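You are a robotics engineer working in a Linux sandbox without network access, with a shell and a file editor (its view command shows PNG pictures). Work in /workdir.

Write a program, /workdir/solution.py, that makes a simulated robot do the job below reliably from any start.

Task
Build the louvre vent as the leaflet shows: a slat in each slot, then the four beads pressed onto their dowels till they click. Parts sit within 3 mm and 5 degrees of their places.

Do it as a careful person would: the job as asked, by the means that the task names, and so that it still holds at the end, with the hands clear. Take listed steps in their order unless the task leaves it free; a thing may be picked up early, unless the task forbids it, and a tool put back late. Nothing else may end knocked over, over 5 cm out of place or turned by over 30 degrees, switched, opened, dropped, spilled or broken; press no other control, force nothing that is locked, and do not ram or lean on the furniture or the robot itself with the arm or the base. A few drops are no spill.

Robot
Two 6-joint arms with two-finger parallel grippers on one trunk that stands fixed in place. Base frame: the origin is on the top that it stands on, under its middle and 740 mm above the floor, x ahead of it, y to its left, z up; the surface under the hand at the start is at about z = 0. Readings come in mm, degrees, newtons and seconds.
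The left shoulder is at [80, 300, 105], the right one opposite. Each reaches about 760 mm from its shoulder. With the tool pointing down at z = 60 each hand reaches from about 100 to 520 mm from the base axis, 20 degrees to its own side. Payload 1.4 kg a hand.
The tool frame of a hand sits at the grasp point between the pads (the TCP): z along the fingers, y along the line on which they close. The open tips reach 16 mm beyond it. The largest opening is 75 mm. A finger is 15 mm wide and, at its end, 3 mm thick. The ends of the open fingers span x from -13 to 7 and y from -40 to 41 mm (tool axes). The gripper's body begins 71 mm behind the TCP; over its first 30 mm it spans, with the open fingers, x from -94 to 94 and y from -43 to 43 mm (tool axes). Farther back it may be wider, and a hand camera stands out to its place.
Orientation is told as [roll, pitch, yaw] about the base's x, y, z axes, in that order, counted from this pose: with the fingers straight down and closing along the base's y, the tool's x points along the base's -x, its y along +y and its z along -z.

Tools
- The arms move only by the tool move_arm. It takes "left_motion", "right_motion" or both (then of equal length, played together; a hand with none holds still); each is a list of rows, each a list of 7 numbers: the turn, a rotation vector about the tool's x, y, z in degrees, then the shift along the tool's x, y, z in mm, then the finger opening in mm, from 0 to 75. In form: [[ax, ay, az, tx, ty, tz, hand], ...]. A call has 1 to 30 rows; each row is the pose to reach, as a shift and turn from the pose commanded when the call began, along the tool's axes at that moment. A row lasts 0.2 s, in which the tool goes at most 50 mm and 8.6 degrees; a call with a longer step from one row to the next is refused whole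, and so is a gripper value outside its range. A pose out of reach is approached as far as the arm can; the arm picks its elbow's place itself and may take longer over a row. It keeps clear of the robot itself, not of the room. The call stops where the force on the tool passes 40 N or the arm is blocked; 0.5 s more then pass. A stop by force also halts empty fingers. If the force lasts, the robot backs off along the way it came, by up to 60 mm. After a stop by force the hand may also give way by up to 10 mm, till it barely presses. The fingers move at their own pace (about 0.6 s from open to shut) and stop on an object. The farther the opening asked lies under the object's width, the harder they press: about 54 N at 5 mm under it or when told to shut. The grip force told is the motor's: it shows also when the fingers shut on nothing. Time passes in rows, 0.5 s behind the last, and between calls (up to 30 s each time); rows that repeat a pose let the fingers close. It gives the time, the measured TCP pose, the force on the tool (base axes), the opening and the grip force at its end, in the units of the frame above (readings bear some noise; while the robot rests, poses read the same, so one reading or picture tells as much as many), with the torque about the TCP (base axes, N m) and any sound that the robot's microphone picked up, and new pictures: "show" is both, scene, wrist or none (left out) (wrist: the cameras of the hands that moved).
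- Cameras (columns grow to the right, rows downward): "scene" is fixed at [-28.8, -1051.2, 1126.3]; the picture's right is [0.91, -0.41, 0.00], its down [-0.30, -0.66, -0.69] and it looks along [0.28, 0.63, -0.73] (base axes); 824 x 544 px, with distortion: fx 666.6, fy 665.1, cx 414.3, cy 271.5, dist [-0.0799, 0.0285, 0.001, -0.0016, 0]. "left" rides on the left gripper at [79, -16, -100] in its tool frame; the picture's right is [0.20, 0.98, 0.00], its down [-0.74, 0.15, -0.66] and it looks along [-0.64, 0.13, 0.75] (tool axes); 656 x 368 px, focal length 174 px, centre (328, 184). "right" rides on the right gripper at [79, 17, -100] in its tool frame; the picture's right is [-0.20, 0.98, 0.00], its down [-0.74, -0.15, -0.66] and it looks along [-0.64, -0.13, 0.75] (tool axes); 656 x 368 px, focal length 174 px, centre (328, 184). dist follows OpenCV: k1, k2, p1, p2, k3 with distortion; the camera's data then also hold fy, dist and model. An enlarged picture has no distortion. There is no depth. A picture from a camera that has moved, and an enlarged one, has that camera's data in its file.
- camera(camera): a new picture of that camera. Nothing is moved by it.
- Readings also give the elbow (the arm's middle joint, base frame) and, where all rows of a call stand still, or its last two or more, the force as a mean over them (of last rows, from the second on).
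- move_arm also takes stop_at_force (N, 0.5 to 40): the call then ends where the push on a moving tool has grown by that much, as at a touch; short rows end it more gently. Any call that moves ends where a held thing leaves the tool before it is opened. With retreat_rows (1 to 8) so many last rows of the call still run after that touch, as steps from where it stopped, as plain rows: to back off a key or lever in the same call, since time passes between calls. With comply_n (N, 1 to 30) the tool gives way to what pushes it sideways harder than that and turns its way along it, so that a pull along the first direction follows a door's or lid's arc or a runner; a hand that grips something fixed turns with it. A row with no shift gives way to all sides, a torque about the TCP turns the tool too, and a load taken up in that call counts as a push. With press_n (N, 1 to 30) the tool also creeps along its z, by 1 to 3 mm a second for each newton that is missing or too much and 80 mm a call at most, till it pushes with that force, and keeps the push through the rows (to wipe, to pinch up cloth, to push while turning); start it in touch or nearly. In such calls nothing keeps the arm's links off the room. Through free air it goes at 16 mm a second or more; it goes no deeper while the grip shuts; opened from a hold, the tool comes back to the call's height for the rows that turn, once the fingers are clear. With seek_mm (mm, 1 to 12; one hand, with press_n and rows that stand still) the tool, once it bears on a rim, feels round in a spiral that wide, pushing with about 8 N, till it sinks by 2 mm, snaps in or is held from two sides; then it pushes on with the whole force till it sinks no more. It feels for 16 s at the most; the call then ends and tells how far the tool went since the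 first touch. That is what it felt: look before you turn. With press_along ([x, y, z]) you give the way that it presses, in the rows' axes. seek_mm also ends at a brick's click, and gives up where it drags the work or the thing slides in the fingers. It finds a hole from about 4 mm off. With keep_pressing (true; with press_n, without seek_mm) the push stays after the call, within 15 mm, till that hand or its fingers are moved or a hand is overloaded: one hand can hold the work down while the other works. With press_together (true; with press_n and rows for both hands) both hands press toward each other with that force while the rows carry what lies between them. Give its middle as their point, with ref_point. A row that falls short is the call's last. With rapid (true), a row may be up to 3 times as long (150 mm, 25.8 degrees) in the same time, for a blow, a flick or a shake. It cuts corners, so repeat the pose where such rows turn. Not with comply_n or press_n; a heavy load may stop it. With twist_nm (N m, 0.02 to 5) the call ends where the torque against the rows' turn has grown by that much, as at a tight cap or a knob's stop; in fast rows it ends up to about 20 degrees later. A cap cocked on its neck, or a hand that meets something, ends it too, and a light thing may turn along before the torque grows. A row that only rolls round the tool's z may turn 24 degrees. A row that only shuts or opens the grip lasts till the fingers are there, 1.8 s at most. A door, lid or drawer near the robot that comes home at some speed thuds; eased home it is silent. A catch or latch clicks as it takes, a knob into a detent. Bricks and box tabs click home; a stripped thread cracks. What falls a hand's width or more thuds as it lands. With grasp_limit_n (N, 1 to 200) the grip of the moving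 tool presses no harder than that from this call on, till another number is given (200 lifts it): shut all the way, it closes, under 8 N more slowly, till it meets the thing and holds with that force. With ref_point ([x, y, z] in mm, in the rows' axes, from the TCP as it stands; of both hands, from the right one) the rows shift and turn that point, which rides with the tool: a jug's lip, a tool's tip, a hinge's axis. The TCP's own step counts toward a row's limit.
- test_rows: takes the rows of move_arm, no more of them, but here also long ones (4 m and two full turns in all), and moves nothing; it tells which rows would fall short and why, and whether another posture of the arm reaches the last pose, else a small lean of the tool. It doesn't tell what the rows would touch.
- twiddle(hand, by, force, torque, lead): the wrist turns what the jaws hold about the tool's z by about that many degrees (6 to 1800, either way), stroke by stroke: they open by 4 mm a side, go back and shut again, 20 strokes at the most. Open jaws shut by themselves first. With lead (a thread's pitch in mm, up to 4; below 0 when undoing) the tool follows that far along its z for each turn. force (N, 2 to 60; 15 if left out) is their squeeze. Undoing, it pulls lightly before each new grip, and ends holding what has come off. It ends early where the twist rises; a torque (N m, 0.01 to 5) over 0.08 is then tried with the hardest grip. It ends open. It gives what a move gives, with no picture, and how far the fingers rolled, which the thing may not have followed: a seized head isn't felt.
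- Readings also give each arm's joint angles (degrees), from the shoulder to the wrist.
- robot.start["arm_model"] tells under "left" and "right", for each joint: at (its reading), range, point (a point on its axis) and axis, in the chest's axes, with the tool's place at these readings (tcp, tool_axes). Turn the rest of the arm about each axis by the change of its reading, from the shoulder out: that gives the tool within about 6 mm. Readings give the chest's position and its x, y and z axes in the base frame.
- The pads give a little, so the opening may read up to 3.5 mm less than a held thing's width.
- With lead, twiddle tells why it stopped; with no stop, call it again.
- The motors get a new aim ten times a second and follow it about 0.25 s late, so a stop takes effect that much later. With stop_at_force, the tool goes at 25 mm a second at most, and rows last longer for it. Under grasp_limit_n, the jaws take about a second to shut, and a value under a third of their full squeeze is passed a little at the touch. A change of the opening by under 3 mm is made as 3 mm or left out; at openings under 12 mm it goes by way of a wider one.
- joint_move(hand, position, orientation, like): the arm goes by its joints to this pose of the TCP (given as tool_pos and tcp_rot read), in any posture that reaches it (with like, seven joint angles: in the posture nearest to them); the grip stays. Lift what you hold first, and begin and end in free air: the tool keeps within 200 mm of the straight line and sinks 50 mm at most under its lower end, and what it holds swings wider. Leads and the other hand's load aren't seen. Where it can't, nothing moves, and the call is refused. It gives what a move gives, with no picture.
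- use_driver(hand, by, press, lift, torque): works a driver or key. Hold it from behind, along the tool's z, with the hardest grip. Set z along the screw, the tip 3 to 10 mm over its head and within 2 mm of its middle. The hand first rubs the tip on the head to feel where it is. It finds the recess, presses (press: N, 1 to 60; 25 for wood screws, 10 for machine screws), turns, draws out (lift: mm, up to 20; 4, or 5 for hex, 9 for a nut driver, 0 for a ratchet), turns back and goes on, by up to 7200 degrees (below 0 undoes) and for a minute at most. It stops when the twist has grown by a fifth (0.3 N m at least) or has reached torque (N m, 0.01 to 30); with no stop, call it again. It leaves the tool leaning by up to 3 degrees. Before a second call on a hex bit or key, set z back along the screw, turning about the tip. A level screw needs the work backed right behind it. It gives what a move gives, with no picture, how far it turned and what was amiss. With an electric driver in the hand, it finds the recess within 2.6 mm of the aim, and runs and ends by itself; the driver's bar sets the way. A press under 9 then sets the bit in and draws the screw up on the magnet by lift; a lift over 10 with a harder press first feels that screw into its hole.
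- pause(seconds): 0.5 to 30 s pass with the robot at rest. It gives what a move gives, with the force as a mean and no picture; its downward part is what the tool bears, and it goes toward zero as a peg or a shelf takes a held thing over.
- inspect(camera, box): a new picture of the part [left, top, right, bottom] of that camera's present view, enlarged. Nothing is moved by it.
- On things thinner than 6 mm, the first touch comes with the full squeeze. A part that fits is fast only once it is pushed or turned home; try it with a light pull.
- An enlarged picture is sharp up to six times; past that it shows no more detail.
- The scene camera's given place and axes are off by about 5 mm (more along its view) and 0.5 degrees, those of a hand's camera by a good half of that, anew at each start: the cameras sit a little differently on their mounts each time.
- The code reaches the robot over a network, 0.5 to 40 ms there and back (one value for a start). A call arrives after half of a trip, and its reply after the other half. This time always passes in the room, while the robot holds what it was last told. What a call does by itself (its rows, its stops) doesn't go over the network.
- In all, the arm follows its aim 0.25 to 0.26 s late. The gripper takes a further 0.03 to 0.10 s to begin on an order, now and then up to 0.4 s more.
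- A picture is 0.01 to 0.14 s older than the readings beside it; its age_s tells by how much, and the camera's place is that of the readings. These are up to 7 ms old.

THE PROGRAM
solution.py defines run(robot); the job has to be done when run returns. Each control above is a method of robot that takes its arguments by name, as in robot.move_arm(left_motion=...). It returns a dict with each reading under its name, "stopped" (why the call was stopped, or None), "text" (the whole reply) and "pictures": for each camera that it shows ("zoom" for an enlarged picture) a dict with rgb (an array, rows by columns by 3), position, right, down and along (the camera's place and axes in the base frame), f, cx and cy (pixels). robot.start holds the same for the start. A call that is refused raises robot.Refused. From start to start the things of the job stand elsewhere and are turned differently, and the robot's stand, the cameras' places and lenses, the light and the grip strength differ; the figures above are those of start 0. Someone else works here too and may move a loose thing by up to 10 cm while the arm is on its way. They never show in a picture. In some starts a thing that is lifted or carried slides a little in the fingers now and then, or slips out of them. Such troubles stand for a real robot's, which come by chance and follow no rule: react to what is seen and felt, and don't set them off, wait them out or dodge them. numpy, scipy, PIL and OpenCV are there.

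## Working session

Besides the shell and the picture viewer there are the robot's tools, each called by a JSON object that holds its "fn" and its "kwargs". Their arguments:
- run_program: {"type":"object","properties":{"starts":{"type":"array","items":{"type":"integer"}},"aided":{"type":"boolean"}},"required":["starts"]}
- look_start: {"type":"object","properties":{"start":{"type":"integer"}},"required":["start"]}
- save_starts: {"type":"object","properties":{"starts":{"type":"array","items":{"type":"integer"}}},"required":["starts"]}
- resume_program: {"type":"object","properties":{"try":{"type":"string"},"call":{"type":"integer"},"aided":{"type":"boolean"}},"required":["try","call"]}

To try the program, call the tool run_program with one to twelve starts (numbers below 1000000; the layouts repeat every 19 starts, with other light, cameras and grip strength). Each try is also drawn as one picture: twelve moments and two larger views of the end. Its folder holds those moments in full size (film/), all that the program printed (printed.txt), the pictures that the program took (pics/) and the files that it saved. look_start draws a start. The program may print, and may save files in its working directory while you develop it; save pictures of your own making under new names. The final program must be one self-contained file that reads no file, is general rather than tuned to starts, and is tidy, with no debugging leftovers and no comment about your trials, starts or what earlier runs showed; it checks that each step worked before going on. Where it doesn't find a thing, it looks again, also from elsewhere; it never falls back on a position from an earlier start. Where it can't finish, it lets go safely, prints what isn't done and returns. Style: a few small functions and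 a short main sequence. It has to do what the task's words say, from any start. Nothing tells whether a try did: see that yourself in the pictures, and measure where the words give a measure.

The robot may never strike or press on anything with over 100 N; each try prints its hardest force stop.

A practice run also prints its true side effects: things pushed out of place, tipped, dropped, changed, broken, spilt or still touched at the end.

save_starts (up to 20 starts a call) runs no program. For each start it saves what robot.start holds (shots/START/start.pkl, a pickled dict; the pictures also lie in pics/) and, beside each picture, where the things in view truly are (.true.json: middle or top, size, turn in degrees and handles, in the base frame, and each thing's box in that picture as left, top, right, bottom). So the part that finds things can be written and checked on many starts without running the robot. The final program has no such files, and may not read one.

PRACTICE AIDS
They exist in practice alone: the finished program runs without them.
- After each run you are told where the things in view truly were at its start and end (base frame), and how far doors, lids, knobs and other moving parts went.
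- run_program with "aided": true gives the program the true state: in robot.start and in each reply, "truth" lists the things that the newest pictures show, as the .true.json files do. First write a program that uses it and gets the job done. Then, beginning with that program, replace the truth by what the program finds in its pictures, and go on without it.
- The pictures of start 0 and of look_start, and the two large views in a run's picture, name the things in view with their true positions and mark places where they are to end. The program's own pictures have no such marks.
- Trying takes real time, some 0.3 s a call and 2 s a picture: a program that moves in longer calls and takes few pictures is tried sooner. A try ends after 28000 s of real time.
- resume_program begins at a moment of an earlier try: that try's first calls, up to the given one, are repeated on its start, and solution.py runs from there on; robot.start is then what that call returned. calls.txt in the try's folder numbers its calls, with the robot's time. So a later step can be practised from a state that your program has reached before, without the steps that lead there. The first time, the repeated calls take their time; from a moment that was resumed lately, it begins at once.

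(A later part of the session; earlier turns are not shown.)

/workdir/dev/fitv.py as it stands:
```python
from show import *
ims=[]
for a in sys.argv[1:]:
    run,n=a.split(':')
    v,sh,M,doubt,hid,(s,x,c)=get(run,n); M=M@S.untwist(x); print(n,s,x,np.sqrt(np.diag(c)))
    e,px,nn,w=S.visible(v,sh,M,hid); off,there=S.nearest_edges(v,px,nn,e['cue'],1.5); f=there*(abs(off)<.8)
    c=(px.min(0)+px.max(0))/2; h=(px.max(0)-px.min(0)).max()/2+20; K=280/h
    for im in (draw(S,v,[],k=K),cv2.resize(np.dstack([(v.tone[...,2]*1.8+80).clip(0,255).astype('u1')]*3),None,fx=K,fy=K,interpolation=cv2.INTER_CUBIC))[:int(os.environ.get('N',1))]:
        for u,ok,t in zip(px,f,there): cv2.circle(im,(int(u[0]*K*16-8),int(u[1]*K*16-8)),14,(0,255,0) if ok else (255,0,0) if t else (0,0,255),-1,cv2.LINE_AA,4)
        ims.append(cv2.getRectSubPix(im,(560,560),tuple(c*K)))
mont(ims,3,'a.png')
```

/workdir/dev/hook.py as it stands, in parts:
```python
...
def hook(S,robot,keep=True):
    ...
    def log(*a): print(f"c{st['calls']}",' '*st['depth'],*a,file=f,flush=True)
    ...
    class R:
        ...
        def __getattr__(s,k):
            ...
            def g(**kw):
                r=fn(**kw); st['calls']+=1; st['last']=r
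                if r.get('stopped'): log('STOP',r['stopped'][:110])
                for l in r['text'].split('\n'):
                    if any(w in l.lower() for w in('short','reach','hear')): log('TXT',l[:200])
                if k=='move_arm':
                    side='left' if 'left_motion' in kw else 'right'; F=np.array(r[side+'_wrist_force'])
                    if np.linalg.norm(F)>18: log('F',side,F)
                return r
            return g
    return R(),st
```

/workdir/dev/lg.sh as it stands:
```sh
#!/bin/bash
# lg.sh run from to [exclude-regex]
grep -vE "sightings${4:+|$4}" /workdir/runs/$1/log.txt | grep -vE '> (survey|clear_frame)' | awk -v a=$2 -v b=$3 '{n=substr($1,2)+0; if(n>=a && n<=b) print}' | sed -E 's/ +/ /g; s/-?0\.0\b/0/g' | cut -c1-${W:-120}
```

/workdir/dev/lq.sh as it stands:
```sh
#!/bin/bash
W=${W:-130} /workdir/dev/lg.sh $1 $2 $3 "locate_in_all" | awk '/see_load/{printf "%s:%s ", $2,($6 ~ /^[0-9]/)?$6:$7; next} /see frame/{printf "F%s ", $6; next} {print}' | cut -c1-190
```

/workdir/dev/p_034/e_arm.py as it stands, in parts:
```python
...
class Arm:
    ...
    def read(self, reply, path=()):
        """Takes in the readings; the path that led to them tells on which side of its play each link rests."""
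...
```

{"fn": "run_program", "kwargs": {"starts": [82,89,90,91,92,93,94,95,96,97,98,103]}}

```text
start 82: the program ran to its end; ended at 986 s after 602 calls; force stops 0; side effects: none; picture: runs/034_start82/film.png
truly, at the start (base frame, mm): louvre slat middle [245.0, 679.0, 28.0], turned -74.0 degrees; louvre slat middle [257.0, 639.0, 28.0], turned -74.0 degrees; louvre slat middle [269.0, 599.0, 28.0], turned -74.0 degrees; louvre slat middle [280.0, 558.0, 28.0], turned -74.0 degrees; louvre slat middle [292.0, 518.0, 28.0], turned -74.0 degrees; louvre slat middle [188.0, -29.0, 28.0], turned -84.0 degrees; louvre slat middle [193.0, -71.0, 28.0], turned -84.0 degrees; louvre slat middle [197.0, -112.0, 28.0], turned -84.0 degrees; louvre slat middle [202.0, -154.0, 28.0], turned -84.0 degrees; long bead middle [466.0, 192.0, 6.0], turned 93.0 degrees; short bead middle [534.0, 551.0, 6.0], turned -82.0 degrees; long bead middle [533.0, 250.0, 6.0], turned -90.0 degrees; short bead middle [444.0, -90.0, 6.0], turned 149.0 degrees; leaflet middle [666.0, 247.0, 133.0], turned -91.0 degrees; slat holder middle [195.0, -92.0, 11.0], turned -84.0 degrees; slat holder middle [269.0, 599.0, 11.0], turned -74.0 degrees
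truly, at the end (base frame, mm): louvre slat middle [336.0, 388.0, 20.0], turned -90.0 degrees; louvre slat middle [335.0, 354.0, 20.0], turned -90.0 degrees; louvre slat middle [335.0, 320.0, 20.0], turned -90.0 degrees; louvre slat middle [335.0, 286.0, 20.0], turned -90.0 degrees; louvre slat middle [335.0, 252.0, 20.0], turned -90.0 degrees; louvre slat middle [335.0, 116.0, 20.0], turned -90.0 degrees; louvre slat middle [335.0, 150.0, 20.0], turned -90.0 degrees; louvre slat middle [335.0, 184.0, 20.0], turned -90.0 degrees; louvre slat middle [335.0, 218.0, 20.0], turned -90.0 degrees; long bead middle [411.0, 250.0, 46.0], turned 90.0 degrees; short bead middle [335.0, 427.0, 46.0], turned -90.0 degrees; long bead middle [258.0, 250.0, 46.0], turned -90.0 degrees; short bead middle [335.0, 73.0, 46.0], turned 90.0 degrees; slat holder middle [268.0, 601.0, 11.0], turned -73.0 degrees
602 1535

start 89: the program ran to its end; ended at 1749 s after 847 calls; force stops 0; side effects: none; picture: runs/034_start89/film.png
truly, at the start (base frame, mm): louvre slat middle [271.0, 337.0, 28.0], turned -99.0 degrees; louvre slat middle [264.0, 295.0, 28.0], turned -99.0 degrees; louvre slat middle [258.0, 254.0, 28.0], turned -99.0 degrees; louvre slat middle [251.0, 212.0, 28.0], turned -99.0 degrees; louvre slat middle [244.0, 171.0, 28.0], turned -99.0 degrees; louvre slat middle [200.0, -393.0, 28.0], turned -96.0 degrees; louvre slat middle [195.0, -435.0, 28.0], turned -96.0 degrees; louvre slat middle [190.0, -476.0, 28.0], turned -96.0 degrees; louvre slat middle [186.0, -518.0, 28.0], turned -96.0 degrees; long bead middle [428.0, -195.0, 6.0], turned -89.0 degrees; short bead middle [548.0, 197.0, 6.0], turned -49.0 degrees; long bead middle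 [484.0, -83.0, 6.0], turned -89.0 degrees; short bead middle [405.0, -500.0, 6.0], turned 57.0 degrees; slat holder middle [258.0, 254.0, 11.0], turned -99.0 degrees; leaflet middle [614.0, -126.0, 133.0], turned -88.0 degrees; slat holder middle [193.0, -455.0, 11.0], turned -96.0 degrees
truly, at the end (base frame, mm): louvre slat middle [285.0, 4.0, 20.0], turned 90.0 degrees; louvre slat middle [285.0, -30.0, 20.0], turned 90.0 degrees; louvre slat middle [285.0, -64.0, 20.0], turned 90.0 degrees; louvre slat middle [285.0, -98.0, 20.0], turned 90.0 degrees; louvre slat middle [285.0, -132.0, 20.0], turned 90.0 degrees; louvre slat middle [286.0, 38.0, 20.0], turned 90.0 degrees; louvre slat middle [285.0, -234.0, 20.0], turned -90.0 degrees; louvre slat middle [285.0, -200.0, 20.0], turned -90.0 degrees; louvre slat middle [285.0, -166.0, 20.0], turned -90.0 degrees; long bead middle [362.0, -100.0, 46.0], turned -90.0 degrees; short bead middle [285.0, 77.0, 46.0], turned -90.0 degrees; long bead middle [209.0, -100.0, 47.0], turned -90.0 degrees; short bead middle [285.0, -277.0, 46.0], turned 90.0 degrees; slat holder middle [193.0, -458.0, 11.0], turned -96.0 degrees; slat holder middle [258.0, 253.0, 11.0], turned -99.0 degrees
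c477 Trying again: the slat didn't go in
c506 Trying again: the right arm fell short
c657 Trying again: the long bead is not in its seat
c710 Trying again: the long bead is not in its seat
c719 Trying again: the long bead is not in its seat
c728 Trying again: the long bead is not in its seat
c737 Trying again: the long bead is not in its seat
847 2676

start 90: the program ran to its end; ended at 1667 s after 791 calls; force stops 0; side effects: none; picture: runs/034_start90/film.png
truly, at the start (base frame, mm): louvre slat middle [301.0, 416.0, 28.0], turned -67.0 degrees; louvre slat middle [318.0, 377.0, 28.0], turned -67.0 degrees; louvre slat middle [334.0, 339.0, 28.0], turned -67.0 degrees; louvre slat middle [351.0, 300.0, 28.0], turned -67.0 degrees; louvre slat middle [367.0, 262.0, 28.0], turned -67.0 degrees; louvre slat middle [190.0, -295.0, 28.0], turned -70.0 degrees; louvre slat middle [204.0, -334.0, 28.0], turned -70.0 degrees; louvre slat middle [219.0, -373.0, 28.0], turned -70.0 degrees; louvre slat middle [233.0, -413.0, 28.0], turned -70.0 degrees; long bead middle [475.0, -51.0, 6.0], turned -90.0 degrees; short bead middle [605.0, 314.0, 6.0], turned 153.0 degrees; long bead middle [518.0, -26.0, 6.0], turned -89.0 degrees; short bead middle [473.0, -426.0, 6.0], turned -105.0 degrees; slat holder middle [334.0, 339.0, 11.0], turned -67.0 degrees; slat holder middle [211.0, -354.0, 11.0], turned -70.0 degrees; leaflet middle [666.0, -36.0, 133.0], turned -88.0 degrees
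truly, at the end (base frame, mm): louvre slat middle [335.0, 20.0, 20.0], turned 90.0 degrees; louvre slat middle [335.0, -14.0, 20.0], turned 90.0 degrees; louvre slat middle [335.0, -48.0, 20.0], turned 90.0 degrees; louvre slat middle [335.0, -82.0, 20.0], turned 90.0 degrees; louvre slat middle [335.0, -116.0, 20.0], turned 90.0 degrees; louvre slat middle [335.0, 88.0, 20.0], turned 90.0 degrees; louvre slat middle [335.0, 54.0, 20.0], turned -90.0 degrees; louvre slat middle [335.0, -184.0, 20.0], turned -90.0 degrees; louvre slat middle [335.0, -150.0, 20.0], turned -90.0 degrees; long bead middle [412.0, -50.0, 46.0], turned -90.0 degrees; short bead middle [335.0, 127.0, 46.0], turned -90.0 degrees; long bead middle [259.0, -50.0, 46.0], turned -90.0 degrees; short bead middle [335.0, -227.0, 46.0], turned -90.0 degrees; slat holder middle [212.0, -356.0, 11.0], turned -70.0 degrees; slat holder middle [335.0, 338.0, 11.0], turned -67.0 degrees
c690 Trying again: the short bead is not where it was
791 2737

start 91: the program ran to its end; ended at 1560 s after 794 calls; force stops 0; side effects: none; picture: runs/034_start91/film.png
truly, at the start (base frame, mm): louvre slat middle [216.0, 321.0, 28.0], turned -102.0 degrees; louvre slat middle [207.0, 280.0, 28.0], turned -102.0 degrees; louvre slat middle [199.0, 239.0, 28.0], turned -102.0 degrees; louvre slat middle [190.0, 198.0, 28.0], turned -102.0 degrees; louvre slat middle [181.0, 157.0, 28.0], turned -102.0 degrees; louvre slat middle [334.0, -394.0, 28.0], turned -72.0 degrees; louvre slat middle [347.0, -434.0, 28.0], turned -72.0 degrees; louvre slat middle [360.0, -474.0, 28.0], turned -72.0 degrees; louvre slat middle [373.0, -514.0, 28.0], turned -72.0 degrees; long bead middle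 [483.0, -78.0, 6.0], turned -91.0 degrees; short bead middle [387.0, 330.0, 6.0], turned -157.0 degrees; long bead middle [534.0, -50.0, 6.0], turned -90.0 degrees; short bead middle [531.0, -478.0, 6.0], turned -174.0 degrees; slat holder middle [354.0, -454.0, 11.0], turned -72.0 degrees; slat holder middle [199.0, 239.0, 11.0], turned -102.0 degrees
truly, at the end (base frame, mm): louvre slat middle [335.0, 38.0, 20.0], turned 90.0 degrees; louvre slat middle [335.0, 4.0, 20.0], turned 90.0 degrees; louvre slat middle [335.0, -30.0, 20.0], turned 90.0 degrees; louvre slat middle [335.0, -64.0, 20.0], turned 90.0 degrees; louvre slat middle [335.0, -98.0, 20.0], turned 90.0 degrees; louvre slat middle [335.0, -234.0, 20.0], turned -90.0 degrees; louvre slat middle [335.0, -200.0, 20.0], turned -90.0 degrees; louvre slat middle [335.0, -166.0, 20.0], turned -90.0 degrees; louvre slat middle [335.0, -132.0, 20.0], turned -90.0 degrees; long bead middle [412.0, -100.0, 46.0], turned -90.0 degrees; short bead middle [335.0, 77.0, 46.0], turned -90.0 degrees; long bead middle [258.0, -100.0, 46.0], turned -90.0 degrees; short bead middle [335.0, -277.0, 46.0], turned -90.0 degrees; slat holder middle [355.0, -458.0, 11.0], turned -73.0 degrees; slat holder middle [199.0, 239.0, 11.0], turned -102.0 degrees
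c297 Trying again: the slat didn't go in
c598 Trying again: the long bead is not where it was
794 2442

start 92: the program ran to its end; ended at 1379 s after 705 calls; force stops 0; side effects: none; picture: runs/034_start92/film.png
truly, at the start (base frame, mm): louvre slat middle [267.0, 374.0, 28.0], turned -95.0 degrees; louvre slat middle [264.0, 333.0, 28.0], turned -95.0 degrees; louvre slat middle [260.0, 291.0, 28.0], turned -95.0 degrees; louvre slat middle [256.0, 249.0, 28.0], turned -95.0 degrees; louvre slat middle [252.0, 207.0, 28.0], turned -95.0 degrees; louvre slat middle [186.0, -339.0, 28.0], turned -70.0 degrees; louvre slat middle [200.0, -379.0, 28.0], turned -70.0 degrees; louvre slat middle [214.0, -418.0, 28.0], turned -70.0 degrees; louvre slat middle [229.0, -458.0, 28.0], turned -70.0 degrees; long bead middle [435.0, 33.0, 6.0], turned -89.0 degrees; short bead middle [384.0, 455.0, 6.0], turned -68.0 degrees; long bead middle [487.0, -39.0, 6.0], turned -91.0 degrees; short bead middle [449.0, -390.0, 6.0], turned -51.0 degrees; slat holder middle [260.0, 291.0, 11.0], turned -95.0 degrees; slat holder middle [207.0, -398.0, 11.0], turned -70.0 degrees; leaflet middle [616.0, -80.0, 133.0], turned -90.0 degrees
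truly, at the end (base frame, mm): louvre slat middle [285.0, 54.0, 20.0], turned 90.0 degrees; louvre slat middle [285.0, 20.0, 20.0], turned 90.0 degrees; louvre slat middle [285.0, -14.0, 20.0], turned 90.0 degrees; louvre slat middle [285.0, -48.0, 20.0], turned 90.0 degrees; louvre slat middle [285.0, -82.0, 20.0], turned 90.0 degrees; louvre slat middle [285.0, 88.0, 20.0], turned 90.0 degrees; louvre slat middle [285.0, -184.0, 20.0], turned -90.0 degrees; louvre slat middle [285.0, -150.0, 20.0], turned -90.0 degrees; louvre slat middle [285.0, -116.0, 20.0], turned -90.0 degrees; long bead middle [362.0, -50.0, 46.0], turned -90.0 degrees; short bead middle [285.0, 127.0, 46.0], turned -90.0 degrees; long bead middle [208.0, -50.0, 46.0], turned -90.0 degrees; short bead middle [285.0, -227.0, 46.0], turned -90.0 degrees; slat holder middle [208.0, -400.0, 11.0], turned -70.0 degrees; slat holder middle [260.0, 292.0, 11.0], turned -95.0 degrees
705 2164

start 93: the program ran to its end; ended at 1478 s after 712 calls; force stops 0; side effects: none; picture: runs/034_start93/film.png
truly, at the start (base frame, mm): louvre slat middle [213.0, 358.0, 28.0], turned -74.0 degrees; louvre slat middle [224.0, 318.0, 28.0], turned -74.0 degrees; louvre slat middle [236.0, 278.0, 28.0], turned -74.0 degrees; louvre slat middle [248.0, 237.0, 28.0], turned -74.0 degrees; louvre slat middle [259.0, 197.0, 28.0], turned -74.0 degrees; louvre slat middle [325.0, -367.0, 28.0], turned -124.0 degrees; louvre slat middle [302.0, -401.0, 28.0], turned -124.0 degrees; louvre slat middle [278.0, -436.0, 28.0], turned -124.0 degrees; louvre slat middle [254.0, -471.0, 28.0], turned -124.0 degrees; long bead middle [480.0, -2.0, 6.0], turned 94.0 degrees; short bead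 middle [504.0, 265.0, 6.0], turned 38.0 degrees; long bead middle [533.0, -50.0, 6.0], turned -90.0 degrees; short bead middle [563.0, -447.0, 6.0], turned -115.0 degrees; slat holder middle [290.0, -419.0, 11.0], turned -124.0 degrees; slat holder middle [236.0, 278.0, 11.0], turned -74.0 degrees; leaflet middle [667.0, -128.0, 133.0], turned -88.0 degrees
truly, at the end (base frame, mm): louvre slat middle [335.0, 88.0, 20.0], turned 90.0 degrees; louvre slat middle [335.0, 54.0, 20.0], turned 90.0 degrees; louvre slat middle [336.0, 20.0, 20.0], turned 90.0 degrees; louvre slat middle [335.0, -14.0, 20.0], turned 90.0 degrees; louvre slat middle [335.0, -48.0, 20.0], turned 90.0 degrees; louvre slat middle [335.0, -184.0, 20.0], turned -90.0 degrees; louvre slat middle [335.0, -150.0, 20.0], turned -90.0 degrees; louvre slat middle [335.0, -116.0, 20.0], turned -90.0 degrees; louvre slat middle [335.0, -82.0, 20.0], turned -90.0 degrees; long bead middle [411.0, -50.0, 46.0], turned 90.0 degrees; short bead middle [335.0, 127.0, 46.0], turned 90.0 degrees; long bead middle [259.0, -50.0, 46.0], turned -90.0 degrees; short bead middle [335.0, -227.0, 46.0], turned -90.0 degrees; slat holder middle [290.0, -418.0, 11.0], turned -125.0 degrees; slat holder middle [237.0, 276.0, 11.0], turned -74.0 degrees
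712 2305

start 94: the program ran to its end; ended at 1194 s after 618 calls; force stops 0; side effects: none; picture: runs/034_start94/film.png
truly, at the start (base frame, mm): louvre slat middle [244.0, 317.0, 28.0], turned -85.0 degrees; louvre slat middle [248.0, 276.0, 28.0], turned -85.0 degrees; louvre slat middle [251.0, 234.0, 28.0], turned -85.0 degrees; louvre slat middle [255.0, 192.0, 28.0], turned -85.0 degrees; louvre slat middle [258.0, 150.0, 28.0], turned -85.0 degrees; louvre slat middle [285.0, -383.0, 28.0], turned -86.0 degrees; louvre slat middle [288.0, -425.0, 28.0], turned -86.0 degrees; louvre slat middle [291.0, -466.0, 28.0], turned -86.0 degrees; louvre slat middle [294.0, -508.0, 28.0], turned -86.0 degrees; long bead middle [433.0, -143.0, 6.0], turned -92.0 degrees; short bead middle [461.0, 172.0, 6.0], turned 121.0 degrees; long bead middle [483.0, -100.0, 6.0], turned -90.0 degrees; short bead middle [508.0, -406.0, 6.0], turned -82.0 degrees; slat holder middle [290.0, -445.0, 11.0], turned -86.0 degrees; slat holder middle [251.0, 234.0, 11.0], turned -85.0 degrees
truly, at the end (base frame, mm): louvre slat middle [285.0, 38.0, 20.0], turned 90.0 degrees; louvre slat middle [285.0, 4.0, 20.0], turned 90.0 degrees; louvre slat middle [285.0, -30.0, 20.0], turned 90.0 degrees; louvre slat middle [285.0, -64.0, 20.0], turned 90.0 degrees; louvre slat middle [285.0, -98.0, 20.0], turned 90.0 degrees; louvre slat middle [286.0, -234.0, 20.0], turned -90.0 degrees; louvre slat middle [285.0, -200.0, 20.0], turned -90.0 degrees; louvre slat middle [285.0, -166.0, 20.0], turned -90.0 degrees; louvre slat middle [285.0, -132.0, 20.0], turned -90.0 degrees; long bead middle [362.0, -100.0, 46.0], turned -90.0 degrees; short bead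 middle [285.0, 77.0, 46.0], turned 90.0 degrees; long bead middle [208.0, -100.0, 46.0], turned -90.0 degrees; short bead middle [285.0, -277.0, 46.0], turned -90.0 degrees; slat holder middle [290.0, -447.0, 11.0], turned -86.0 degrees; slat holder middle [251.0, 233.0, 11.0], turned -85.0 degrees
618 1948

start 95: the program ran to its end; ended at 1399 s after 693 calls; force stops 0; side effects: none; picture: runs/034_start95/film.png
truly, at the start (base frame, mm): louvre slat middle [365.0, 315.0, 28.0], turned -91.0 degrees; louvre slat middle [364.0, 273.0, 28.0], turned -91.0 degrees; louvre slat middle [364.0, 231.0, 28.0], turned -91.0 degrees; louvre slat middle [363.0, 189.0, 28.0], turned -91.0 degrees; louvre slat middle [362.0, 147.0, 28.0], turned -91.0 degrees; louvre slat middle [217.0, -371.0, 28.0], turned -110.0 degrees; louvre slat middle [203.0, -411.0, 28.0], turned -110.0 degrees; louvre slat middle [189.0, -450.0, 28.0], turned -110.0 degrees; louvre slat middle [175.0, -490.0, 28.0], turned -110.0 degrees; long bead middle [481.0, -157.0, 6.0], turned -88.0 degrees; short bead middle [595.0, 226.0, 6.0], turned 28.0 degrees; long bead middle [533.0, -150.0, 6.0], turned -90.0 degrees; short bead middle [507.0, -510.0, 6.0], turned -51.0 degrees; slat holder middle [364.0, 231.0, 11.0], turned -91.0 degrees; slat holder middle [196.0, -430.0, 11.0], turned -110.0 degrees
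truly, at the end (base frame, mm): louvre slat middle [335.0, -12.0, 20.0], turned 90.0 degrees; louvre slat middle [335.0, -46.0, 20.0], turned 90.0 degrees; louvre slat middle [335.0, -80.0, 20.0], turned 90.0 degrees; louvre slat middle [335.0, -114.0, 20.0], turned 90.0 degrees; louvre slat middle [335.0, -148.0, 20.0], turned 90.0 degrees; louvre slat middle [336.0, -250.0, 20.0], turned -90.0 degrees; louvre slat middle [335.0, -216.0, 20.0], turned -90.0 degrees; louvre slat middle [335.0, -284.0, 20.0], turned -90.0 degrees; louvre slat middle [335.0, -182.0, 20.0], turned -90.0 degrees; long bead middle [411.0, -150.0, 46.0], turned -90.0 degrees; short bead middle [335.0, 27.0, 46.0], turned 90.0 degrees; long bead middle [258.0, -150.0, 46.0], turned 90.0 degrees; short bead middle [335.0, -327.0, 46.0], turned -90.0 degrees; slat holder middle [195.0, -433.0, 11.0], turned -110.0 degrees; slat holder middle [364.0, 231.0, 11.0], turned -91.0 degrees
693 2174

start 96: the program ran to its end; ended at 1396 s after 690 calls; force stops 0; side effects: none; picture: runs/034_start96/film.png
truly, at the start (base frame, mm): louvre slat middle [233.0, 278.0, 28.0], turned -96.0 degrees; louvre slat middle [228.0, 236.0, 28.0], turned -96.0 degrees; louvre slat middle [224.0, 194.0, 28.0], turned -96.0 degrees; louvre slat middle [219.0, 152.0, 28.0], turned -96.0 degrees; louvre slat middle [214.0, 111.0, 28.0], turned -96.0 degrees; louvre slat middle [129.0, -451.0, 28.0], turned -79.0 degrees; louvre slat middle [137.0, -492.0, 28.0], turned -79.0 degrees; louvre slat middle [144.0, -533.0, 28.0], turned -79.0 degrees; louvre slat middle [152.0, -575.0, 28.0], turned -79.0 degrees; long bead middle [351.0, -5.0, 6.0], turned -89.0 degrees; short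 bead middle [437.0, 268.0, 6.0], turned 0.0 degrees; long bead middle [418.0, -200.0, 6.0], turned -94.0 degrees; short bead middle [321.0, -597.0, 6.0], turned 7.0 degrees; leaflet middle [567.0, -248.0, 133.0], turned -92.0 degrees; slat holder middle [224.0, 194.0, 11.0], turned -96.0 degrees; slat holder middle [140.0, -513.0, 11.0], turned -79.0 degrees
truly, at the end (base frame, mm): louvre slat middle [235.0, -12.0, 20.0], turned 90.0 degrees; louvre slat middle [235.0, -46.0, 20.0], turned 90.0 degrees; louvre slat middle [235.0, -80.0, 20.0], turned 90.0 degrees; louvre slat middle [235.0, -114.0, 20.0], turned 90.0 degrees; louvre slat middle [235.0, -148.0, 20.0], turned 90.0 degrees; louvre slat middle [234.0, -284.0, 20.0], turned -90.0 degrees; louvre slat middle [235.0, -250.0, 20.0], turned -90.0 degrees; louvre slat middle [234.0, -216.0, 20.0], turned -90.0 degrees; louvre slat middle [235.0, -182.0, 20.0], turned 90.0 degrees; long bead middle [311.0, -150.0, 46.0], turned -90.0 degrees; short bead middle [235.0, 27.0, 46.0], turned 90.0 degrees; long bead middle [158.0, -150.0, 46.0], turned -90.0 degrees; short bead middle [235.0, -327.0, 46.0], turned 90.0 degrees; slat holder middle [141.0, -517.0, 11.0], turned -79.0 degrees; slat holder middle [224.0, 196.0, 11.0], turned -97.0 degrees
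c451 Trying again: the long bead slipped out of the fingers
690 2185

start 97: the program ran to its end; ended at 1418 s after 687 calls; force stops 0; side effects: none; picture: runs/034_start97/film.png
truly, at the start (base frame, mm): louvre slat middle [256.0, 434.0, 28.0], turned -101.0 degrees; louvre slat middle [248.0, 393.0, 28.0], turned -101.0 degrees; louvre slat middle [240.0, 351.0, 28.0], turned -101.0 degrees; louvre slat middle [232.0, 310.0, 28.0], turned -101.0 degrees; louvre slat middle [224.0, 269.0, 28.0], turned -101.0 degrees; louvre slat middle [302.0, -302.0, 28.0], turned -126.0 degrees; louvre slat middle [278.0, -335.0, 28.0], turned -126.0 degrees; louvre slat middle [253.0, -369.0, 28.0], turned -126.0 degrees; louvre slat middle [228.0, -403.0, 28.0], turned -126.0 degrees; long bead middle [431.0, -56.0, 6.0], turned -90.0 degrees; short bead middle [389.0, 539.0, 6.0], turned -72.0 degrees; long bead middle [478.0, -14.0, 6.0], turned -88.0 degrees; short bead middle [515.0, -343.0, 6.0], turned 61.0 degrees; slat holder middle [265.0, -352.0, 11.0], turned -126.0 degrees; slat holder middle [240.0, 351.0, 11.0], turned -101.0 degrees; leaflet middle [618.0, -1.0, 133.0], turned -89.0 degrees
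truly, at the end (base frame, mm): louvre slat middle [285.0, 70.0, 20.0], turned 90.0 degrees; louvre slat middle [285.0, 36.0, 20.0], turned 90.0 degrees; louvre slat middle [285.0, 2.0, 20.0], turned 90.0 degrees; louvre slat middle [285.0, 138.0, 20.0], turned 90.0 degrees; louvre slat middle [285.0, 104.0, 20.0], turned 90.0 degrees; louvre slat middle [285.0, -134.0, 20.0], turned -90.0 degrees; louvre slat middle [285.0, -100.0, 20.0], turned -90.0 degrees; louvre slat middle [285.0, -66.0, 20.0], turned -90.0 degrees; louvre slat middle [285.0, -32.0, 20.0], turned -90.0 degrees; long bead middle [361.0, 0.0, 46.0], turned -90.0 degrees; short bead middle [285.0, 177.0, 46.0], turned -90.0 degrees; long bead middle [209.0, 0.0, 46.0], turned -90.0 degrees; slat holder middle [240.0, 352.0, 11.0], turned -101.0 degrees; slat holder middle [266.0, -352.0, 11.0], turned -126.0 degrees
687 2216

start 98: the program ran to its end; ended at 2446 s after 976 calls; force stops 0; side effects: none; picture: runs/034_start98/film.png
truly, at the start (base frame, mm): louvre slat middle [241.0, 549.0, 28.0], turned -119.0 degrees; louvre slat middle [220.0, 512.0, 28.0], turned -119.0 degrees; louvre slat middle [199.0, 475.0, 28.0], turned -119.0 degrees; louvre slat middle [179.0, 439.0, 28.0], turned -119.0 degrees; louvre slat middle [158.0, 402.0, 28.0], turned -119.0 degrees; louvre slat middle [247.0, -153.0, 28.0], turned -87.0 degrees; louvre slat middle [249.0, -195.0, 28.0], turned -87.0 degrees; louvre slat middle [252.0, -237.0, 28.0], turned -87.0 degrees; louvre slat middle [254.0, -279.0, 28.0], turned -87.0 degrees; long bead middle [516.0, -38.0, 6.0], turned 93.0 degrees; short bead middle [467.0, 445.0, 6.0], turned 170.0 degrees; long bead middle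 [328.0, 153.0, 6.0], turned -74.0 degrees; short bead middle [442.0, -140.0, 6.0], turned -14.0 degrees; slat holder middle [250.0, -216.0, 11.0], turned -87.0 degrees; slat holder middle [199.0, 475.0, 11.0], turned -119.0 degrees; leaflet middle [662.0, 152.0, 133.0], turned -93.0 degrees
truly, at the end (base frame, mm): louvre slat middle [335.0, 288.0, 20.0], turned -90.0 degrees; louvre slat middle [335.0, 220.0, 20.0], turned -90.0 degrees; louvre slat middle [335.0, 152.0, 20.0], turned -90.0 degrees; louvre slat middle [335.0, 186.0, 20.0], turned -90.0 degrees; louvre slat middle [335.0, 254.0, 20.0], turned -90.0 degrees; louvre slat middle [336.0, 16.0, 20.0], turned -90.0 degrees; louvre slat middle [335.0, 50.0, 20.0], turned -90.0 degrees; louvre slat middle [335.0, 84.0, 20.0], turned 90.0 degrees; louvre slat middle [335.0, 118.0, 20.0], turned -90.0 degrees; long bead middle [259.0, 150.0, 46.0], turned 90.0 degrees; short bead middle [335.0, -27.0, 46.0], turned 90.0 degrees; long bead middle [412.0, 150.0, 46.0], turned -90.0 degrees; short bead middle [490.0, -163.0, 6.0], turned -89.0 degrees; slat holder middle [203.0, 481.0, 11.0], turned -119.0 degrees; slat holder middle [251.0, -215.0, 11.0], turned -87.0 degrees
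c201 Trying again: the slat didn't go in
c634 Trying again: the short bead couldn't be gripped
c718 Trying again: the short bead couldn't be gripped
c762 Trying again: the lost short bead isn't found
c779 Trying again: the short bead couldn't be gripped
c817 Trying again: the short bead couldn't be gripped
c860 Trying again: no short bead is to be found
c878 Trying again: the short bead couldn't be gripped
c891 Trying again: the short bead can't be gripped where it is
c915 Trying again: the short bead sat badly in the hand
c945 Trying again: the short bead couldn't be gripped
c974 Stopped, as the short bead can't be gripped where it is. Not done: short bead 2
976 3726

start 103: the program ran to its end; ended at 1294 s after 675 calls; force stops 0; side effects: none; picture: runs/034_start103/film.png
truly, at the start (base frame, mm): louvre slat middle [275.0, 374.0, 28.0], turned -104.0 degrees; louvre slat middle [265.0, 333.0, 28.0], turned -104.0 degrees; louvre slat middle [254.0, 293.0, 28.0], turned -104.0 degrees; louvre slat middle [244.0, 252.0, 28.0], turned -104.0 degrees; louvre slat middle [234.0, 211.0, 28.0], turned -104.0 degrees; louvre slat middle [307.0, -344.0, 28.0], turned -101.0 degrees; louvre slat middle [298.0, -386.0, 28.0], turned -101.0 degrees; louvre slat middle [290.0, -427.0, 28.0], turned -101.0 degrees; louvre slat middle [282.0, -468.0, 28.0], turned -101.0 degrees; long bead middle [484.0, 44.0, 6.0], turned -95.0 degrees; short bead middle [531.0, 334.0, 6.0], turned 123.0 degrees; long bead middle [348.0, -50.0, 6.0], turned 92.0 degrees; short bead middle [556.0, -287.0, 6.0], turned 80.0 degrees; slat holder middle [254.0, 293.0, 11.0], turned -104.0 degrees; slat holder middle [294.0, -406.0, 11.0], turned -101.0 degrees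; leaflet middle [640.0, 30.0, 133.0], turned -94.0 degrees
truly, at the end (base frame, mm): louvre slat middle [335.0, 88.0, 20.0], turned 90.0 degrees; louvre slat middle [335.0, 54.0, 20.0], turned 90.0 degrees; louvre slat middle [335.0, 20.0, 20.0], turned 90.0 degrees; louvre slat middle [335.0, -14.0, 20.0], turned 90.0 degrees; louvre slat middle [335.0, -48.0, 20.0], turned 90.0 degrees; louvre slat middle [335.0, -184.0, 20.0], turned -90.0 degrees; louvre slat middle [335.0, -150.0, 20.0], turned -90.0 degrees; louvre slat middle [335.0, -116.0, 20.0], turned -90.0 degrees; louvre slat middle [335.0, -82.0, 20.0], turned -90.0 degrees; long bead middle [258.0, -50.0, 46.0], turned -90.0 degrees; short bead middle [335.0, 127.0, 46.0], turned 90.0 degrees; long bead middle [411.0, -50.0, 46.0], turned 90.0 degrees; short bead middle [335.0, -227.0, 46.0], turned 90.0 degrees; slat holder middle [294.0, -407.0, 11.0], turned -102.0 degrees; slat holder middle [255.0, 294.0, 11.0], turned -105.0 degrees
675 2088
```

```bash
cd /workdir/dev; ./lq.sh 034_start89 620 770 | cut -c1-180; grep -c "heard: snap" ../runs/034_start{89,97}/log.txt
```

```text
L370:0.91 c623 > offer right seat long bead@[213, -88, 46] t1989
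L371:0.76 L372:0.76 F0.79 c625 = misfit [[1.4,1.4],[0.7,1.5],[0,1.0]]
c625 > peg_on right seat long bead@[213, -88, 46] t1998
L374:0.81 F0.77 c628 = misfit [[-0.5,-0.5],[0.9,0.6],[-0.3,-0.5]]
L376:0.82 F0.77 c631 = misfit [[1.0,1.0],[-1.0,-1.5],[-0.1,0.2]]
L378:0.73 L379:0.81 F0.75 c634 = misfit [[-0.2,-0.2],[-0.3,-0.7],[1.1,1.1]]
L381:0.73 L382:0.81 F0.77 c645 = misfit [[-0.2,-0.2],[0.1,0],[-0.6,-0.3]]
c647 > drive_home long bead@[213, -88, 50] seat long bead@[213, -88, 46] 1 t2036
F0.70 c649 L385 p153 see long bead 0.53 -0.1 -0.7 -1.5 0 -0.2 0
c649 = misfit [[0,0],[-0.8,-0.6],[0.1,1.0]]
c649 > press [213, -88, 53, 0, 0, 90] 1 25 t2044
F0.67 c654 STOP stopped in row 13 (right hand): the force on the tool changed by as much as was asked; the commanded pose now 
c654 TXT heard: snap
F0.69 c657 L388 p155 see long bead 0.36 -0.1 -0.6 -1.7 -0.2 -0.1 0
c657 !! TROUBLE drive_home the long bead is not in its seat
c657 PRINT Trying again: the long bead is not in its seat
c657 > hunt long bead@[213, -88, 48] [213, -88, 48, 0, 0, 90] [213, -88, 46, 0, 0, 90] t2059
F0.62 F0.74 F0.77 c664 > take seat long bead@[213, -88, 46] t2097
c664 = plan_pick right long bead@[213, -87, 44] long bead@[213, -87, 44] [-98, 0, -22, 0, 160, 0]
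c667 L464 p159 see long bead 0.87 -3.5 0 -0.2 0.4 0.3 -0.2
c667 = plan_pick right long bead@[213, -89, 45] long bead@[213, -89, 45] [-83, 0, -2, 0, 170, 0]
c670 L465 p160 see long bead 0.85 0.3 -1.3 0.3 0 -0.2 -0.1
c676 TXT heard: pop
L466:0.80 c677 > offer right seat long bead@[213, -88, 46] t2134
L467:0.74 L468:0.76 F0.84 c679 = misfit [[1.7,1.7],[0,0.3],[-0.2,1.5]]
c679 > peg_on right seat long bead@[213, -88, 46] t2139
L470:0.83 F0.85 c682 = misfit [[-0.3,-0.3],[-0.5,0.1],[-0.6,-0.3]]
L472:0.78 L473:0.78 F0.83 c686 = misfit [[1.2,1.2],[0.7,1.2],[0.3,0.8]]
L475:0.80 F0.85 c689 = misfit [[0.7,0.7],[-0.6,-0.9],[0.7,1.4]]
L477:0.77 L478:0.76 F0.84 c692 = misfit [[0.6,0.6],[-0.9,-1.1],[0.1,0.8]]
L480:0.78 F0.85 c695 = misfit [[-0.7,-0.7],[0.4,0.5],[-0.8,-0.5]]
L482:0.71 L483:0.72 L484:0.85 F0.83 c706 = misfit [[0.4,0.4],[0,0.7],[0.9,1.3]]
c708 > drive_home long bead@[212, -88, 51] seat long bead@[213, -88, 46] 1 t2199
F0.69 c710 L487 p169 see long bead 0.43 -0.2 -0.5 -1.0 -0.1 -0.1 0.1
c710 !! TROUBLE drive_home the long bead is not in its seat
c710 PRINT Trying again: the long bead is not in its seat
c710 > hunt long bead@[213, -88, 48] [213, -88, 48, 0, 0, 90] [213, -88, 46, 0, 0, 90] t2208
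F0.71 F0.81 F0.76 c717 > drive_home long bead@[214, -87, 46] seat long bead@[213, -88, 46] 1 t2244
F0.66 c719 L564 p173 see long bead 0.34 0.2 -0.3 -0.3 -0.1 -0.2 0.1
c719 !! TROUBLE drive_home the long bead is not in its seat
c719 PRINT Trying again: the long bead is not in its seat
c719 > hunt long bead@[213, -88, 48] [213, -88, 48, 0, 0, 90] [213, -88, 46, 0, 0, 90] t2258
F0.79 F0.78 F0.66 c726 > drive_home long bead@[213, -88, 46] seat long bead@[213, -88, 46] 1 t2298
F0.70 c728 L641 p177 see long bead 0.44 -0.2 -0.5 -1.0 0 0 0
c728 !! TROUBLE drive_home the long bead is not in its seat
c728 PRINT Trying again: the long bead is not in its seat
c728 > hunt long bead@[213, -88, 48] [213, -88, 48, 0, 0, 90] [213, -88, 46, 0, 0, 90] t2315
F0.73 F0.80 F0.71 c735 > drive_home long bead@[214, -91, 46] seat long bead@[213, -88, 46] 1 t2356
F0.68 c737 L718 p181 see long bead 0.35 0.1 -0.2 -0.1 0 -0.3 0.1
c737 !! TROUBLE drive_home the long bead is not in its seat
c737 PRINT Trying again: the long bead is not in its seat
c737 > hunt long bead@[213, -88, 48] [213, -88, 48, 0, 0, 90] [213, -88, 46, 0, 0, 90] t2374
F0.73 F0.78 F0.72 c743 > drive_home long bead@[214, -88, 46] seat long bead@[213, -88, 46] 1 t2411
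F0.70 c745 L795 p185 see long bead 0.57 -0.1 -0.8 -1.5 -0.1 -0.2 0.1
c745 = misfit [[0,0],[-0.9,-0.5],[0,1.1]]
c745 > fill seat short bead@[290, -265, 46] t2430
c745 > take seat short bead@[290, -265, 46] t2430
c745 = plan_pick right short bead@[409, -491, 6] short bead@[409, -491, 6] [-1, 0, 13, 0, -170, 0]
c747 L796 p186 see short bead 0.90 0.2 2.9 1.3 0 -0.2 -0.1
c747 = plan_pick right short bead@[410, -488, 6] short bead@[410, -488, 6] [-1, 0, 13, 0, -170, 0]
c749 L797 p187 see short bead 0.91 0 0 0.2 0 0.1 0
L798:0.89 c758 > offer right seat short bead@[290, -265, 46] t2459
L799:0.80 F0.74 c760 = misfit [[0.2,0.2],[0.7,0.6],[-0.4,-0.7]]
c760 > peg_on right seat short bead@[290, -265, 46] t2465
L801:0.82 F0.74 c765 = misfit [[-2.3,-2.3],[1.7,2.1],[1.1,0.8]]
L803:0.86 F0.68 c769 = misfit [[-0.1,-0.1],[0.1,0.7],[-1.1,-1.1]]
../runs/034_start89/log.txt:4
../runs/034_start97/log.txt:4
```

```bash
cd /workdir/dev; grep FOUND ../runs/034_start98/log.txt;  ./lq.sh 034_start98 622 722 | grep -v sightings | cut -c1-180
```

```text
c78  FOUND [('leaflet', [587, 140, -2]), ('frame', [350, 132, 0]), ('holder', [218, 459, -30]), ('holder', [262, -233, 3]), ('long bead', [534, -57, -87]), ('long bead', [345, 140, -74]), ('short bead', [485, 425, 80]), ('short bead', [456, -158, 76])] []
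c625 L655 p155 see short bead 0.95 -3.0 -4.7 -1.2 0.2 0.3 0.5
c625 = plan_pick right short bead@[461, -161, 6] short bead@[461, -161, 6] [-1, 0, 13, 0, -170, 0]
c627 L656 p156 see short bead 0.95 -0.6 -0.3 -0.3 0 0.1 0
c634 !! TROUBLE take the short bead couldn't be gripped
c634 PRINT Trying again: the short bead couldn't be gripped
c634 > hunt short bead@[461, -162, 6] [461, -162, 6, 0, 0, 76] [349, -45, 46, 0, 0, 0] t2054
F0.90 F0.80 F0.35 c640 > overview t2086
c642 > overview [465.0,-157.7] t2103
F0.88 c645 > hunt short bead@[461, -162, 6] [460, -159, 6, 0, 0, 76] [460, -159, 6, 0, 0, 76] t2114
F0.95 F0.85 F0.00 c652 > take seat short bead@[349, -45, 46] t2151
c652 = plan_pick left short bead@[485, 425, 6] short bead@[485, 425, 6] [-1, 0, 14, 0, -160, 0]
c655 L822 p166 see short bead 0.88 1.0 0.1 0.5 -0.1 0.1 0
c655 = plan_pick left short bead@[485, 426, 6] short bead@[485, 426, 6] [-1, 0, 14, 0, -160, 0]
c657 L823 p167 see short bead 0.88 -0.7 -1.4 -0.3 -0.1 0.2 0
L824:0.92 c665 > offer left seat short bead@[349, -45, 46] t2187
L825:0.63 L826:0.62 L827:0.65 L828:0.64 L829:0.64 L830:0.53 L831:0.52 L832:0.12 L833:0.24 F0.73 c667 = misfit [[-0.2,-0.2],[-0.5,-0.4],[-0.2,-0.7]]
c667 > peg_on left seat short bead@[349, -45, 46] t2199
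L835:0.57 L836:0.56 L837:0.61 L838:0.63 L839:0.63 L840:0.50 L841:0.46 L842:0.11 L843:0.16 F0.75 c670 = misfit [[0.4,0.4],[-0.4,-0.5],[-1.3,-1.9]]
L845:0.62 L846:0.62 L847:0.62 L848:0.61 L849:0.62 L850:0.25 L851:0.54 L852:0.24 L853:0.21 F0.73 c673 = misfit [[-0.7,-0.7],[0.6,0.8],[-1.0,-1.6]]
L855:0.61 L856:0.61 L857:0.63 L858:0.44 L859:0.63 L860:0.49 L861:0.52 L862:0.24 L863:0.34 F0.73 c676 = misfit [[-0.2,-0.2],[-0.9,-1.0],[-0.9,-1.0]]
L865:0.61 L866:0.61 L867:0.66 L868:0.45 L869:0.65 L870:0.62 L871:0.55 L872:0.17 L873:0.19 F0.71 c680 = misfit [[0.9,0.9],[-0.3,0.1],[0.9,1.1]]
L875:0.51 L876:0.64 L877:0.64 L878:0.62 L879:0.61 L880:0.09 L881:0.53 L882:0.26 L883:0.29 F0.74 c691 = misfit [[0.1,0],[0.6,0],[-2.2,2.0]]
c693 > drive_home short bead@[349, -44, 50] seat short bead@[349, -45, 46] 2 t2264
F0.72 c695 L886 p175 see short bead 0.74 0.4 0 -0.2 0.9 0 0.1
c695 = misfit [[0.3,0.3],[0,0.2],[1.8,1.7]]
c695 > press [349, -45, 53, 0, 0, 0] 1 25 t2272
F0.72 c700 STOP stopped in row 16 (left hand): the force on the tool changed by as much as was asked; the commanded pose now l
c700 TXT heard: snap
F0.77 c703 L889 p177 see short bead 0.78 0.2 0 -1.4 1.3 0.1 0.1
c703 = misfit [[0.2,0.2],[0,0.2],[0.7,0.5]]
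c703 > fill seat short bead@[352, 309, 46] t2291
c703 > take seat short bead@[352, 309, 46] t2291
c703 = plan_pick right short bead@[462, -159, 1] short bead@[462, -159, 1] [19, 0, 9, 0, -170, 0]
c708 L890 p178 see short bead 0.94 -0.6 -2.2 1.6 0.6 1.5 -0.4
c708 = plan_pick right short bead@[463, -160, 2] short bead@[463, -160, 2] [-1, 0, 13, 0, -170, 0]
c710 L891 p179 see short bead 0.93 -1.9 -1.5 1.2 -0.1 0.5 -0.4
c718 !! TROUBLE take the short bead couldn't be gripped
c718 PRINT Trying again: the short bead couldn't be gripped
c718 > hunt short bead@[464, -161, 3] [464, -161, 3, 3, 2, 77] [352, 309, 46, 0, 0, 0] t2326
F0.92 F0.82 
```

```bash
cd /workdir/dev; sed -n '626,636p;710,719p' ../runs/034_start98/calls.txt | cut -c1-260; ./lq.sh 034_start98 722 976 | grep -v "sightings\|^F" | cut -c1-150 | grep -v "overview" | head -70;  K=1 python3 show.py 034_start98 655 656 p157 891
```

```text
626 1228.7 s move_arm
627 1228.7 s inspect
628 1232.1 s move_arm
629 1235.5 s move_arm
630 1237.1 s move_arm
631 1239.0 s move_arm
632 1240.3 s move_arm
633 1241.6 s move_arm
634 1243.0 s move_arm
635 1247.1 s move_arm
636 1247.1 s inspect
710 1437.6 s inspect
711 1441.1 s move_arm
712 1444.4 s move_arm
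713 1446.0 s move_arm
714 1448.0 s move_arm
715 1449.9 s move_arm
716 1451.2 s move_arm
717 1452.5 s move_arm
718 1453.8 s move_arm
719 1457.4 s move_arm
c762 > hunt short bead@[464, -161, 3] [464, -161, 3, 3, 2, 77] [352, 309, 46, 0, 0, 0] t2590
c768 = plan_pick right short bead@[461, -159, 4] short bead@[461, -159, 4] [-1, 0, 13, 0, -170, 0]
c770 L1357 p201 see short bead 0.95 -3.1 -4.8 -0.3 0.2 1.1 0
c770 = plan_pick right short bead@[464, -161, 4] short bead@[464, -161, 4] [-1, 0, 13, 0, -170, 0]
c773 L1358 p202 see short bead 0.95 1.2 -0.1 -0.1 0.2 0.1 0.1
c779 !! TROUBLE take the short bead couldn't be gripped
c779 PRINT Trying again: the short bead couldn't be gripped
c779 > hunt short bead@[464, -161, 4] [464, -161, 4, 1, 1, 77] [352, 309, 46, 0, 0, 0] t2667
c806 = plan_pick right short bead@[456, -158, 2] short bead@[456, -158, 2] [18, 0, 7, 0, -160, 0]
c808 L1561 p216 see short bead 0.94 -3.9 -4.4 0.5 -0.3 1.4 -0.4
c808 = plan_pick right short bead@[458, -161, 2] short bead@[458, -161, 2] [-20, 0, 12, 0, 180, 0]
c811 L1562 p217 see short bead 0.95 2.9 0.2 1.4 0.2 -0.3 -0.1
c817 !! TROUBLE take the short bead couldn't be gripped
c817 PRINT Trying again: the short bead couldn't be gripped
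c817 > hunt short bead@[458, -160, 2] [458, -160, 2, 3, 2, 76] [352, 309, 46, 0, 0, 0] t2813
c860 > hunt short bead@[458, -160, 2] [458, -160, 2, 3, 2, 76] [352, 309, 46, 0, 0, 0] t3120
c867 = plan_pick right short bead@[438, -153, 4] short bead@[438, -153, 4] [-1, 0, 13, 0, -170, 0]
c869 L2028 p239 see short bead 0.91 -1.1 -2.4 1.1 -0.2 0.8 -0.2
c869 = plan_pick right short bead@[440, -155, 4] short bead@[440, -155, 4] [0, 0, 12, 0, 180, 0]
c872 L2029 p240 see short bead 0.92 0.5 -0.4 0.1 -0.1 0 -0.3
c878 !! TROUBLE take the short bead couldn't be gripped
c878 PRINT Trying again: the short bead couldn't be gripped
c878 > hunt short bead@[440, -154, 4] [440, -154, 4, 4, 3, 69] [352, 309, 46, 0, 0, 0] t3218
c885 !! TROUBLE plan_pick no short bead can be reached
c885 > drag short bead@[438, -150, 1] t3258
c885 = plan_drag 12.84 right [438, -150, 35, -47, 174, 0] [-24.0,-61.5,0]
c891 > hunt short bead@[420, -197, 1] [420, -197, 1, 3, -1, 69] [352, 309, 46, 0, 0, 0] t3297
c898 = plan_pick right short bead@[434, -156, 4] short bead@[434, -156, 4] [20, 0, 12, 0, 180, 0]
c901 L2181 p248 see short bead 0.88 -1.8 -1.7 0.4 0.5 0.9 -0.3
c901 = plan_pick right short bead@[435, -158, 4] short bead@[435, -158, 4] [-1, 0, 14, 0, -160, 0]
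c904 L2182 p249 see short bead 0.91 -1.4 -3.1 -2.2 -0.8 0.2 -0.2
L2183:0.24 L2184:0.29 L2185:0.45 L2186:0.48 L2187:0.45 L2188:0.20 L2189:0.25 L2190:0.16 L2191:0.19 L2192:0.27 L2193:0.29 L2194:0.46 L2195:0.47 L2196:0
c915 !! TROUBLE take the short bead sat badly in the hand
c915 PRINT Trying again: the short bead sat badly in the hand
c915 > hunt short bead@[500, -180, 6] [500, -180, 6, 0, 0, 0] [352, 309, 46, 0, 0, 0] t3412
c934 = plan_pick right short bead@[505, -185, 4] short bead@[505, -185, 4] [-1, 0, 14, 0, -160, 0]
c936 L2366 p261 see short bead 0.94 -4.2 3.4 -0.5 1.1 0.8 0.2
c936 = plan_pick right short bead@[503, -184, 4] short bead@[503, -184, 4] [-1, 0, 13, 0, -170, 0]
c939 L2367 p262 see short bead 0.95 0.3 1.3 -0.3 0.3 0.1 0.1
c945 !! TROUBLE take the short bead couldn't be gripped
c945 PRINT Trying again: the short bead couldn't be gripped
c945 > hunt short bead@[503, -183, 4] [503, -183, 4, 0, 0, 2] [352, 309, 46, 0, 0, 0] t3560
c966 !! TROUBLE plan_pick no short bead can be reached
c966 > drag short bead@[506, -179, 0] t3674
c966 = plan_drag 24.12 right [505, -182, 35, -105, 136, 9] [-46.3,-47.0,0]
c974 PRINT Stopped, as the short bead can't be gripped where it is. Not done: short bead 2
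c974 > wind_up t3718
```

View /workdir/v/a.png

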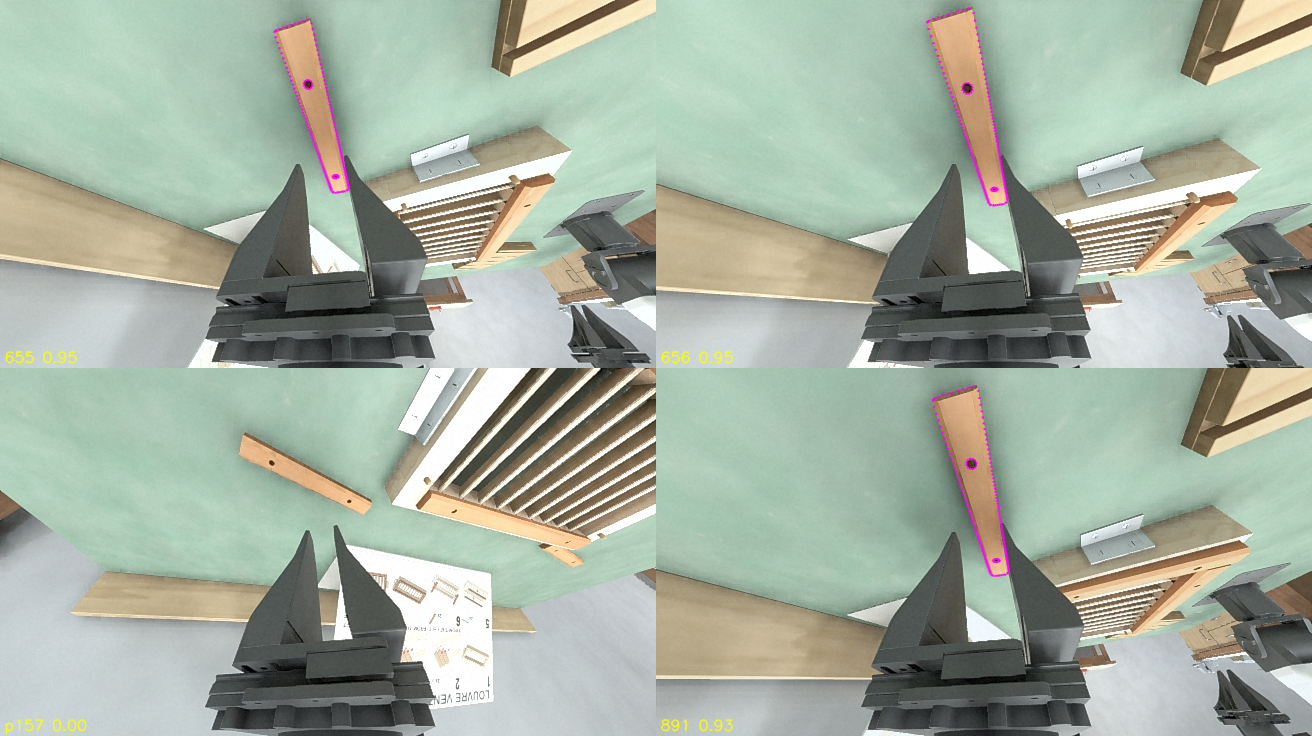

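```bash
cd /workdir; cat > solution.py <<'E'
import cv2
def run(robot):
    s=robot.start
    print({k:v for k,v in s.items() if k.startswith('right')})
    for n,(cam,box) in enumerate([('right',[164,60,492,244]),('scene',[0,0,824,544])]):
        p=robot.inspect(camera=cam,box=box)['pictures']['zoom']; cv2.imwrite(f'z{n}.png',p['rgb'][...,::-1])
    r=robot.pause(seconds=1); print(r['text'])
E
cd dev; python3 - <<'E'
s=open('hook.py').read()
s=s.replace("""                    if np.linalg.norm(F)>18: log('F',side,F)
""","""                    if np.linalg.norm(F)>18: log('F',side,F)
                    if sys._getframe(2).f_code.co_name=='fingers' and kw[side+'_motion'][-1][6]==0: log('SHUT',side,r[side+'_opening'],r[side+'_grasp_force'],F)
""")
open('hook.py','w').write(s)
E
python3 fitv.py 034_start89:388 034_start89:564 034_start89:795 034_start98:835 034_start98:875 034_start98:2185
```

```text
388 0.3551163302596133 [-0.1  -0.57 -1.75 -0.16 -0.14 -0.02] [1.07 0.35 0.86 1.8  0.63 0.25]
564 0.34244550789856115 [ 0.17 -0.32 -0.29 -0.12 -0.19  0.06] [1.08 0.36 0.8  1.77 0.73 0.3 ]
795 0.5671456005579357 [-0.07 -0.75 -1.48 -0.06 -0.23  0.09] [1.1  0.27 0.64 1.79 0.52 0.22]
835 0.5703987740406584 [-0.11  0.1  -0.01 -0.06  0.11 -0.11] [0.15 0.18 0.31 0.51 0.26 0.17]
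875 0.508609390935556 [-0.24 -0.02 -0.01  0.12 -0.24  0.16] [0.2  0.17 0.51 0.51 0.51 0.16]
2185 0.4489426606238667 [-2.84  0.06  5.38  0.12  3.2   0.14] [0.38 0.27 0.61 0.53 0.49 0.28]
```

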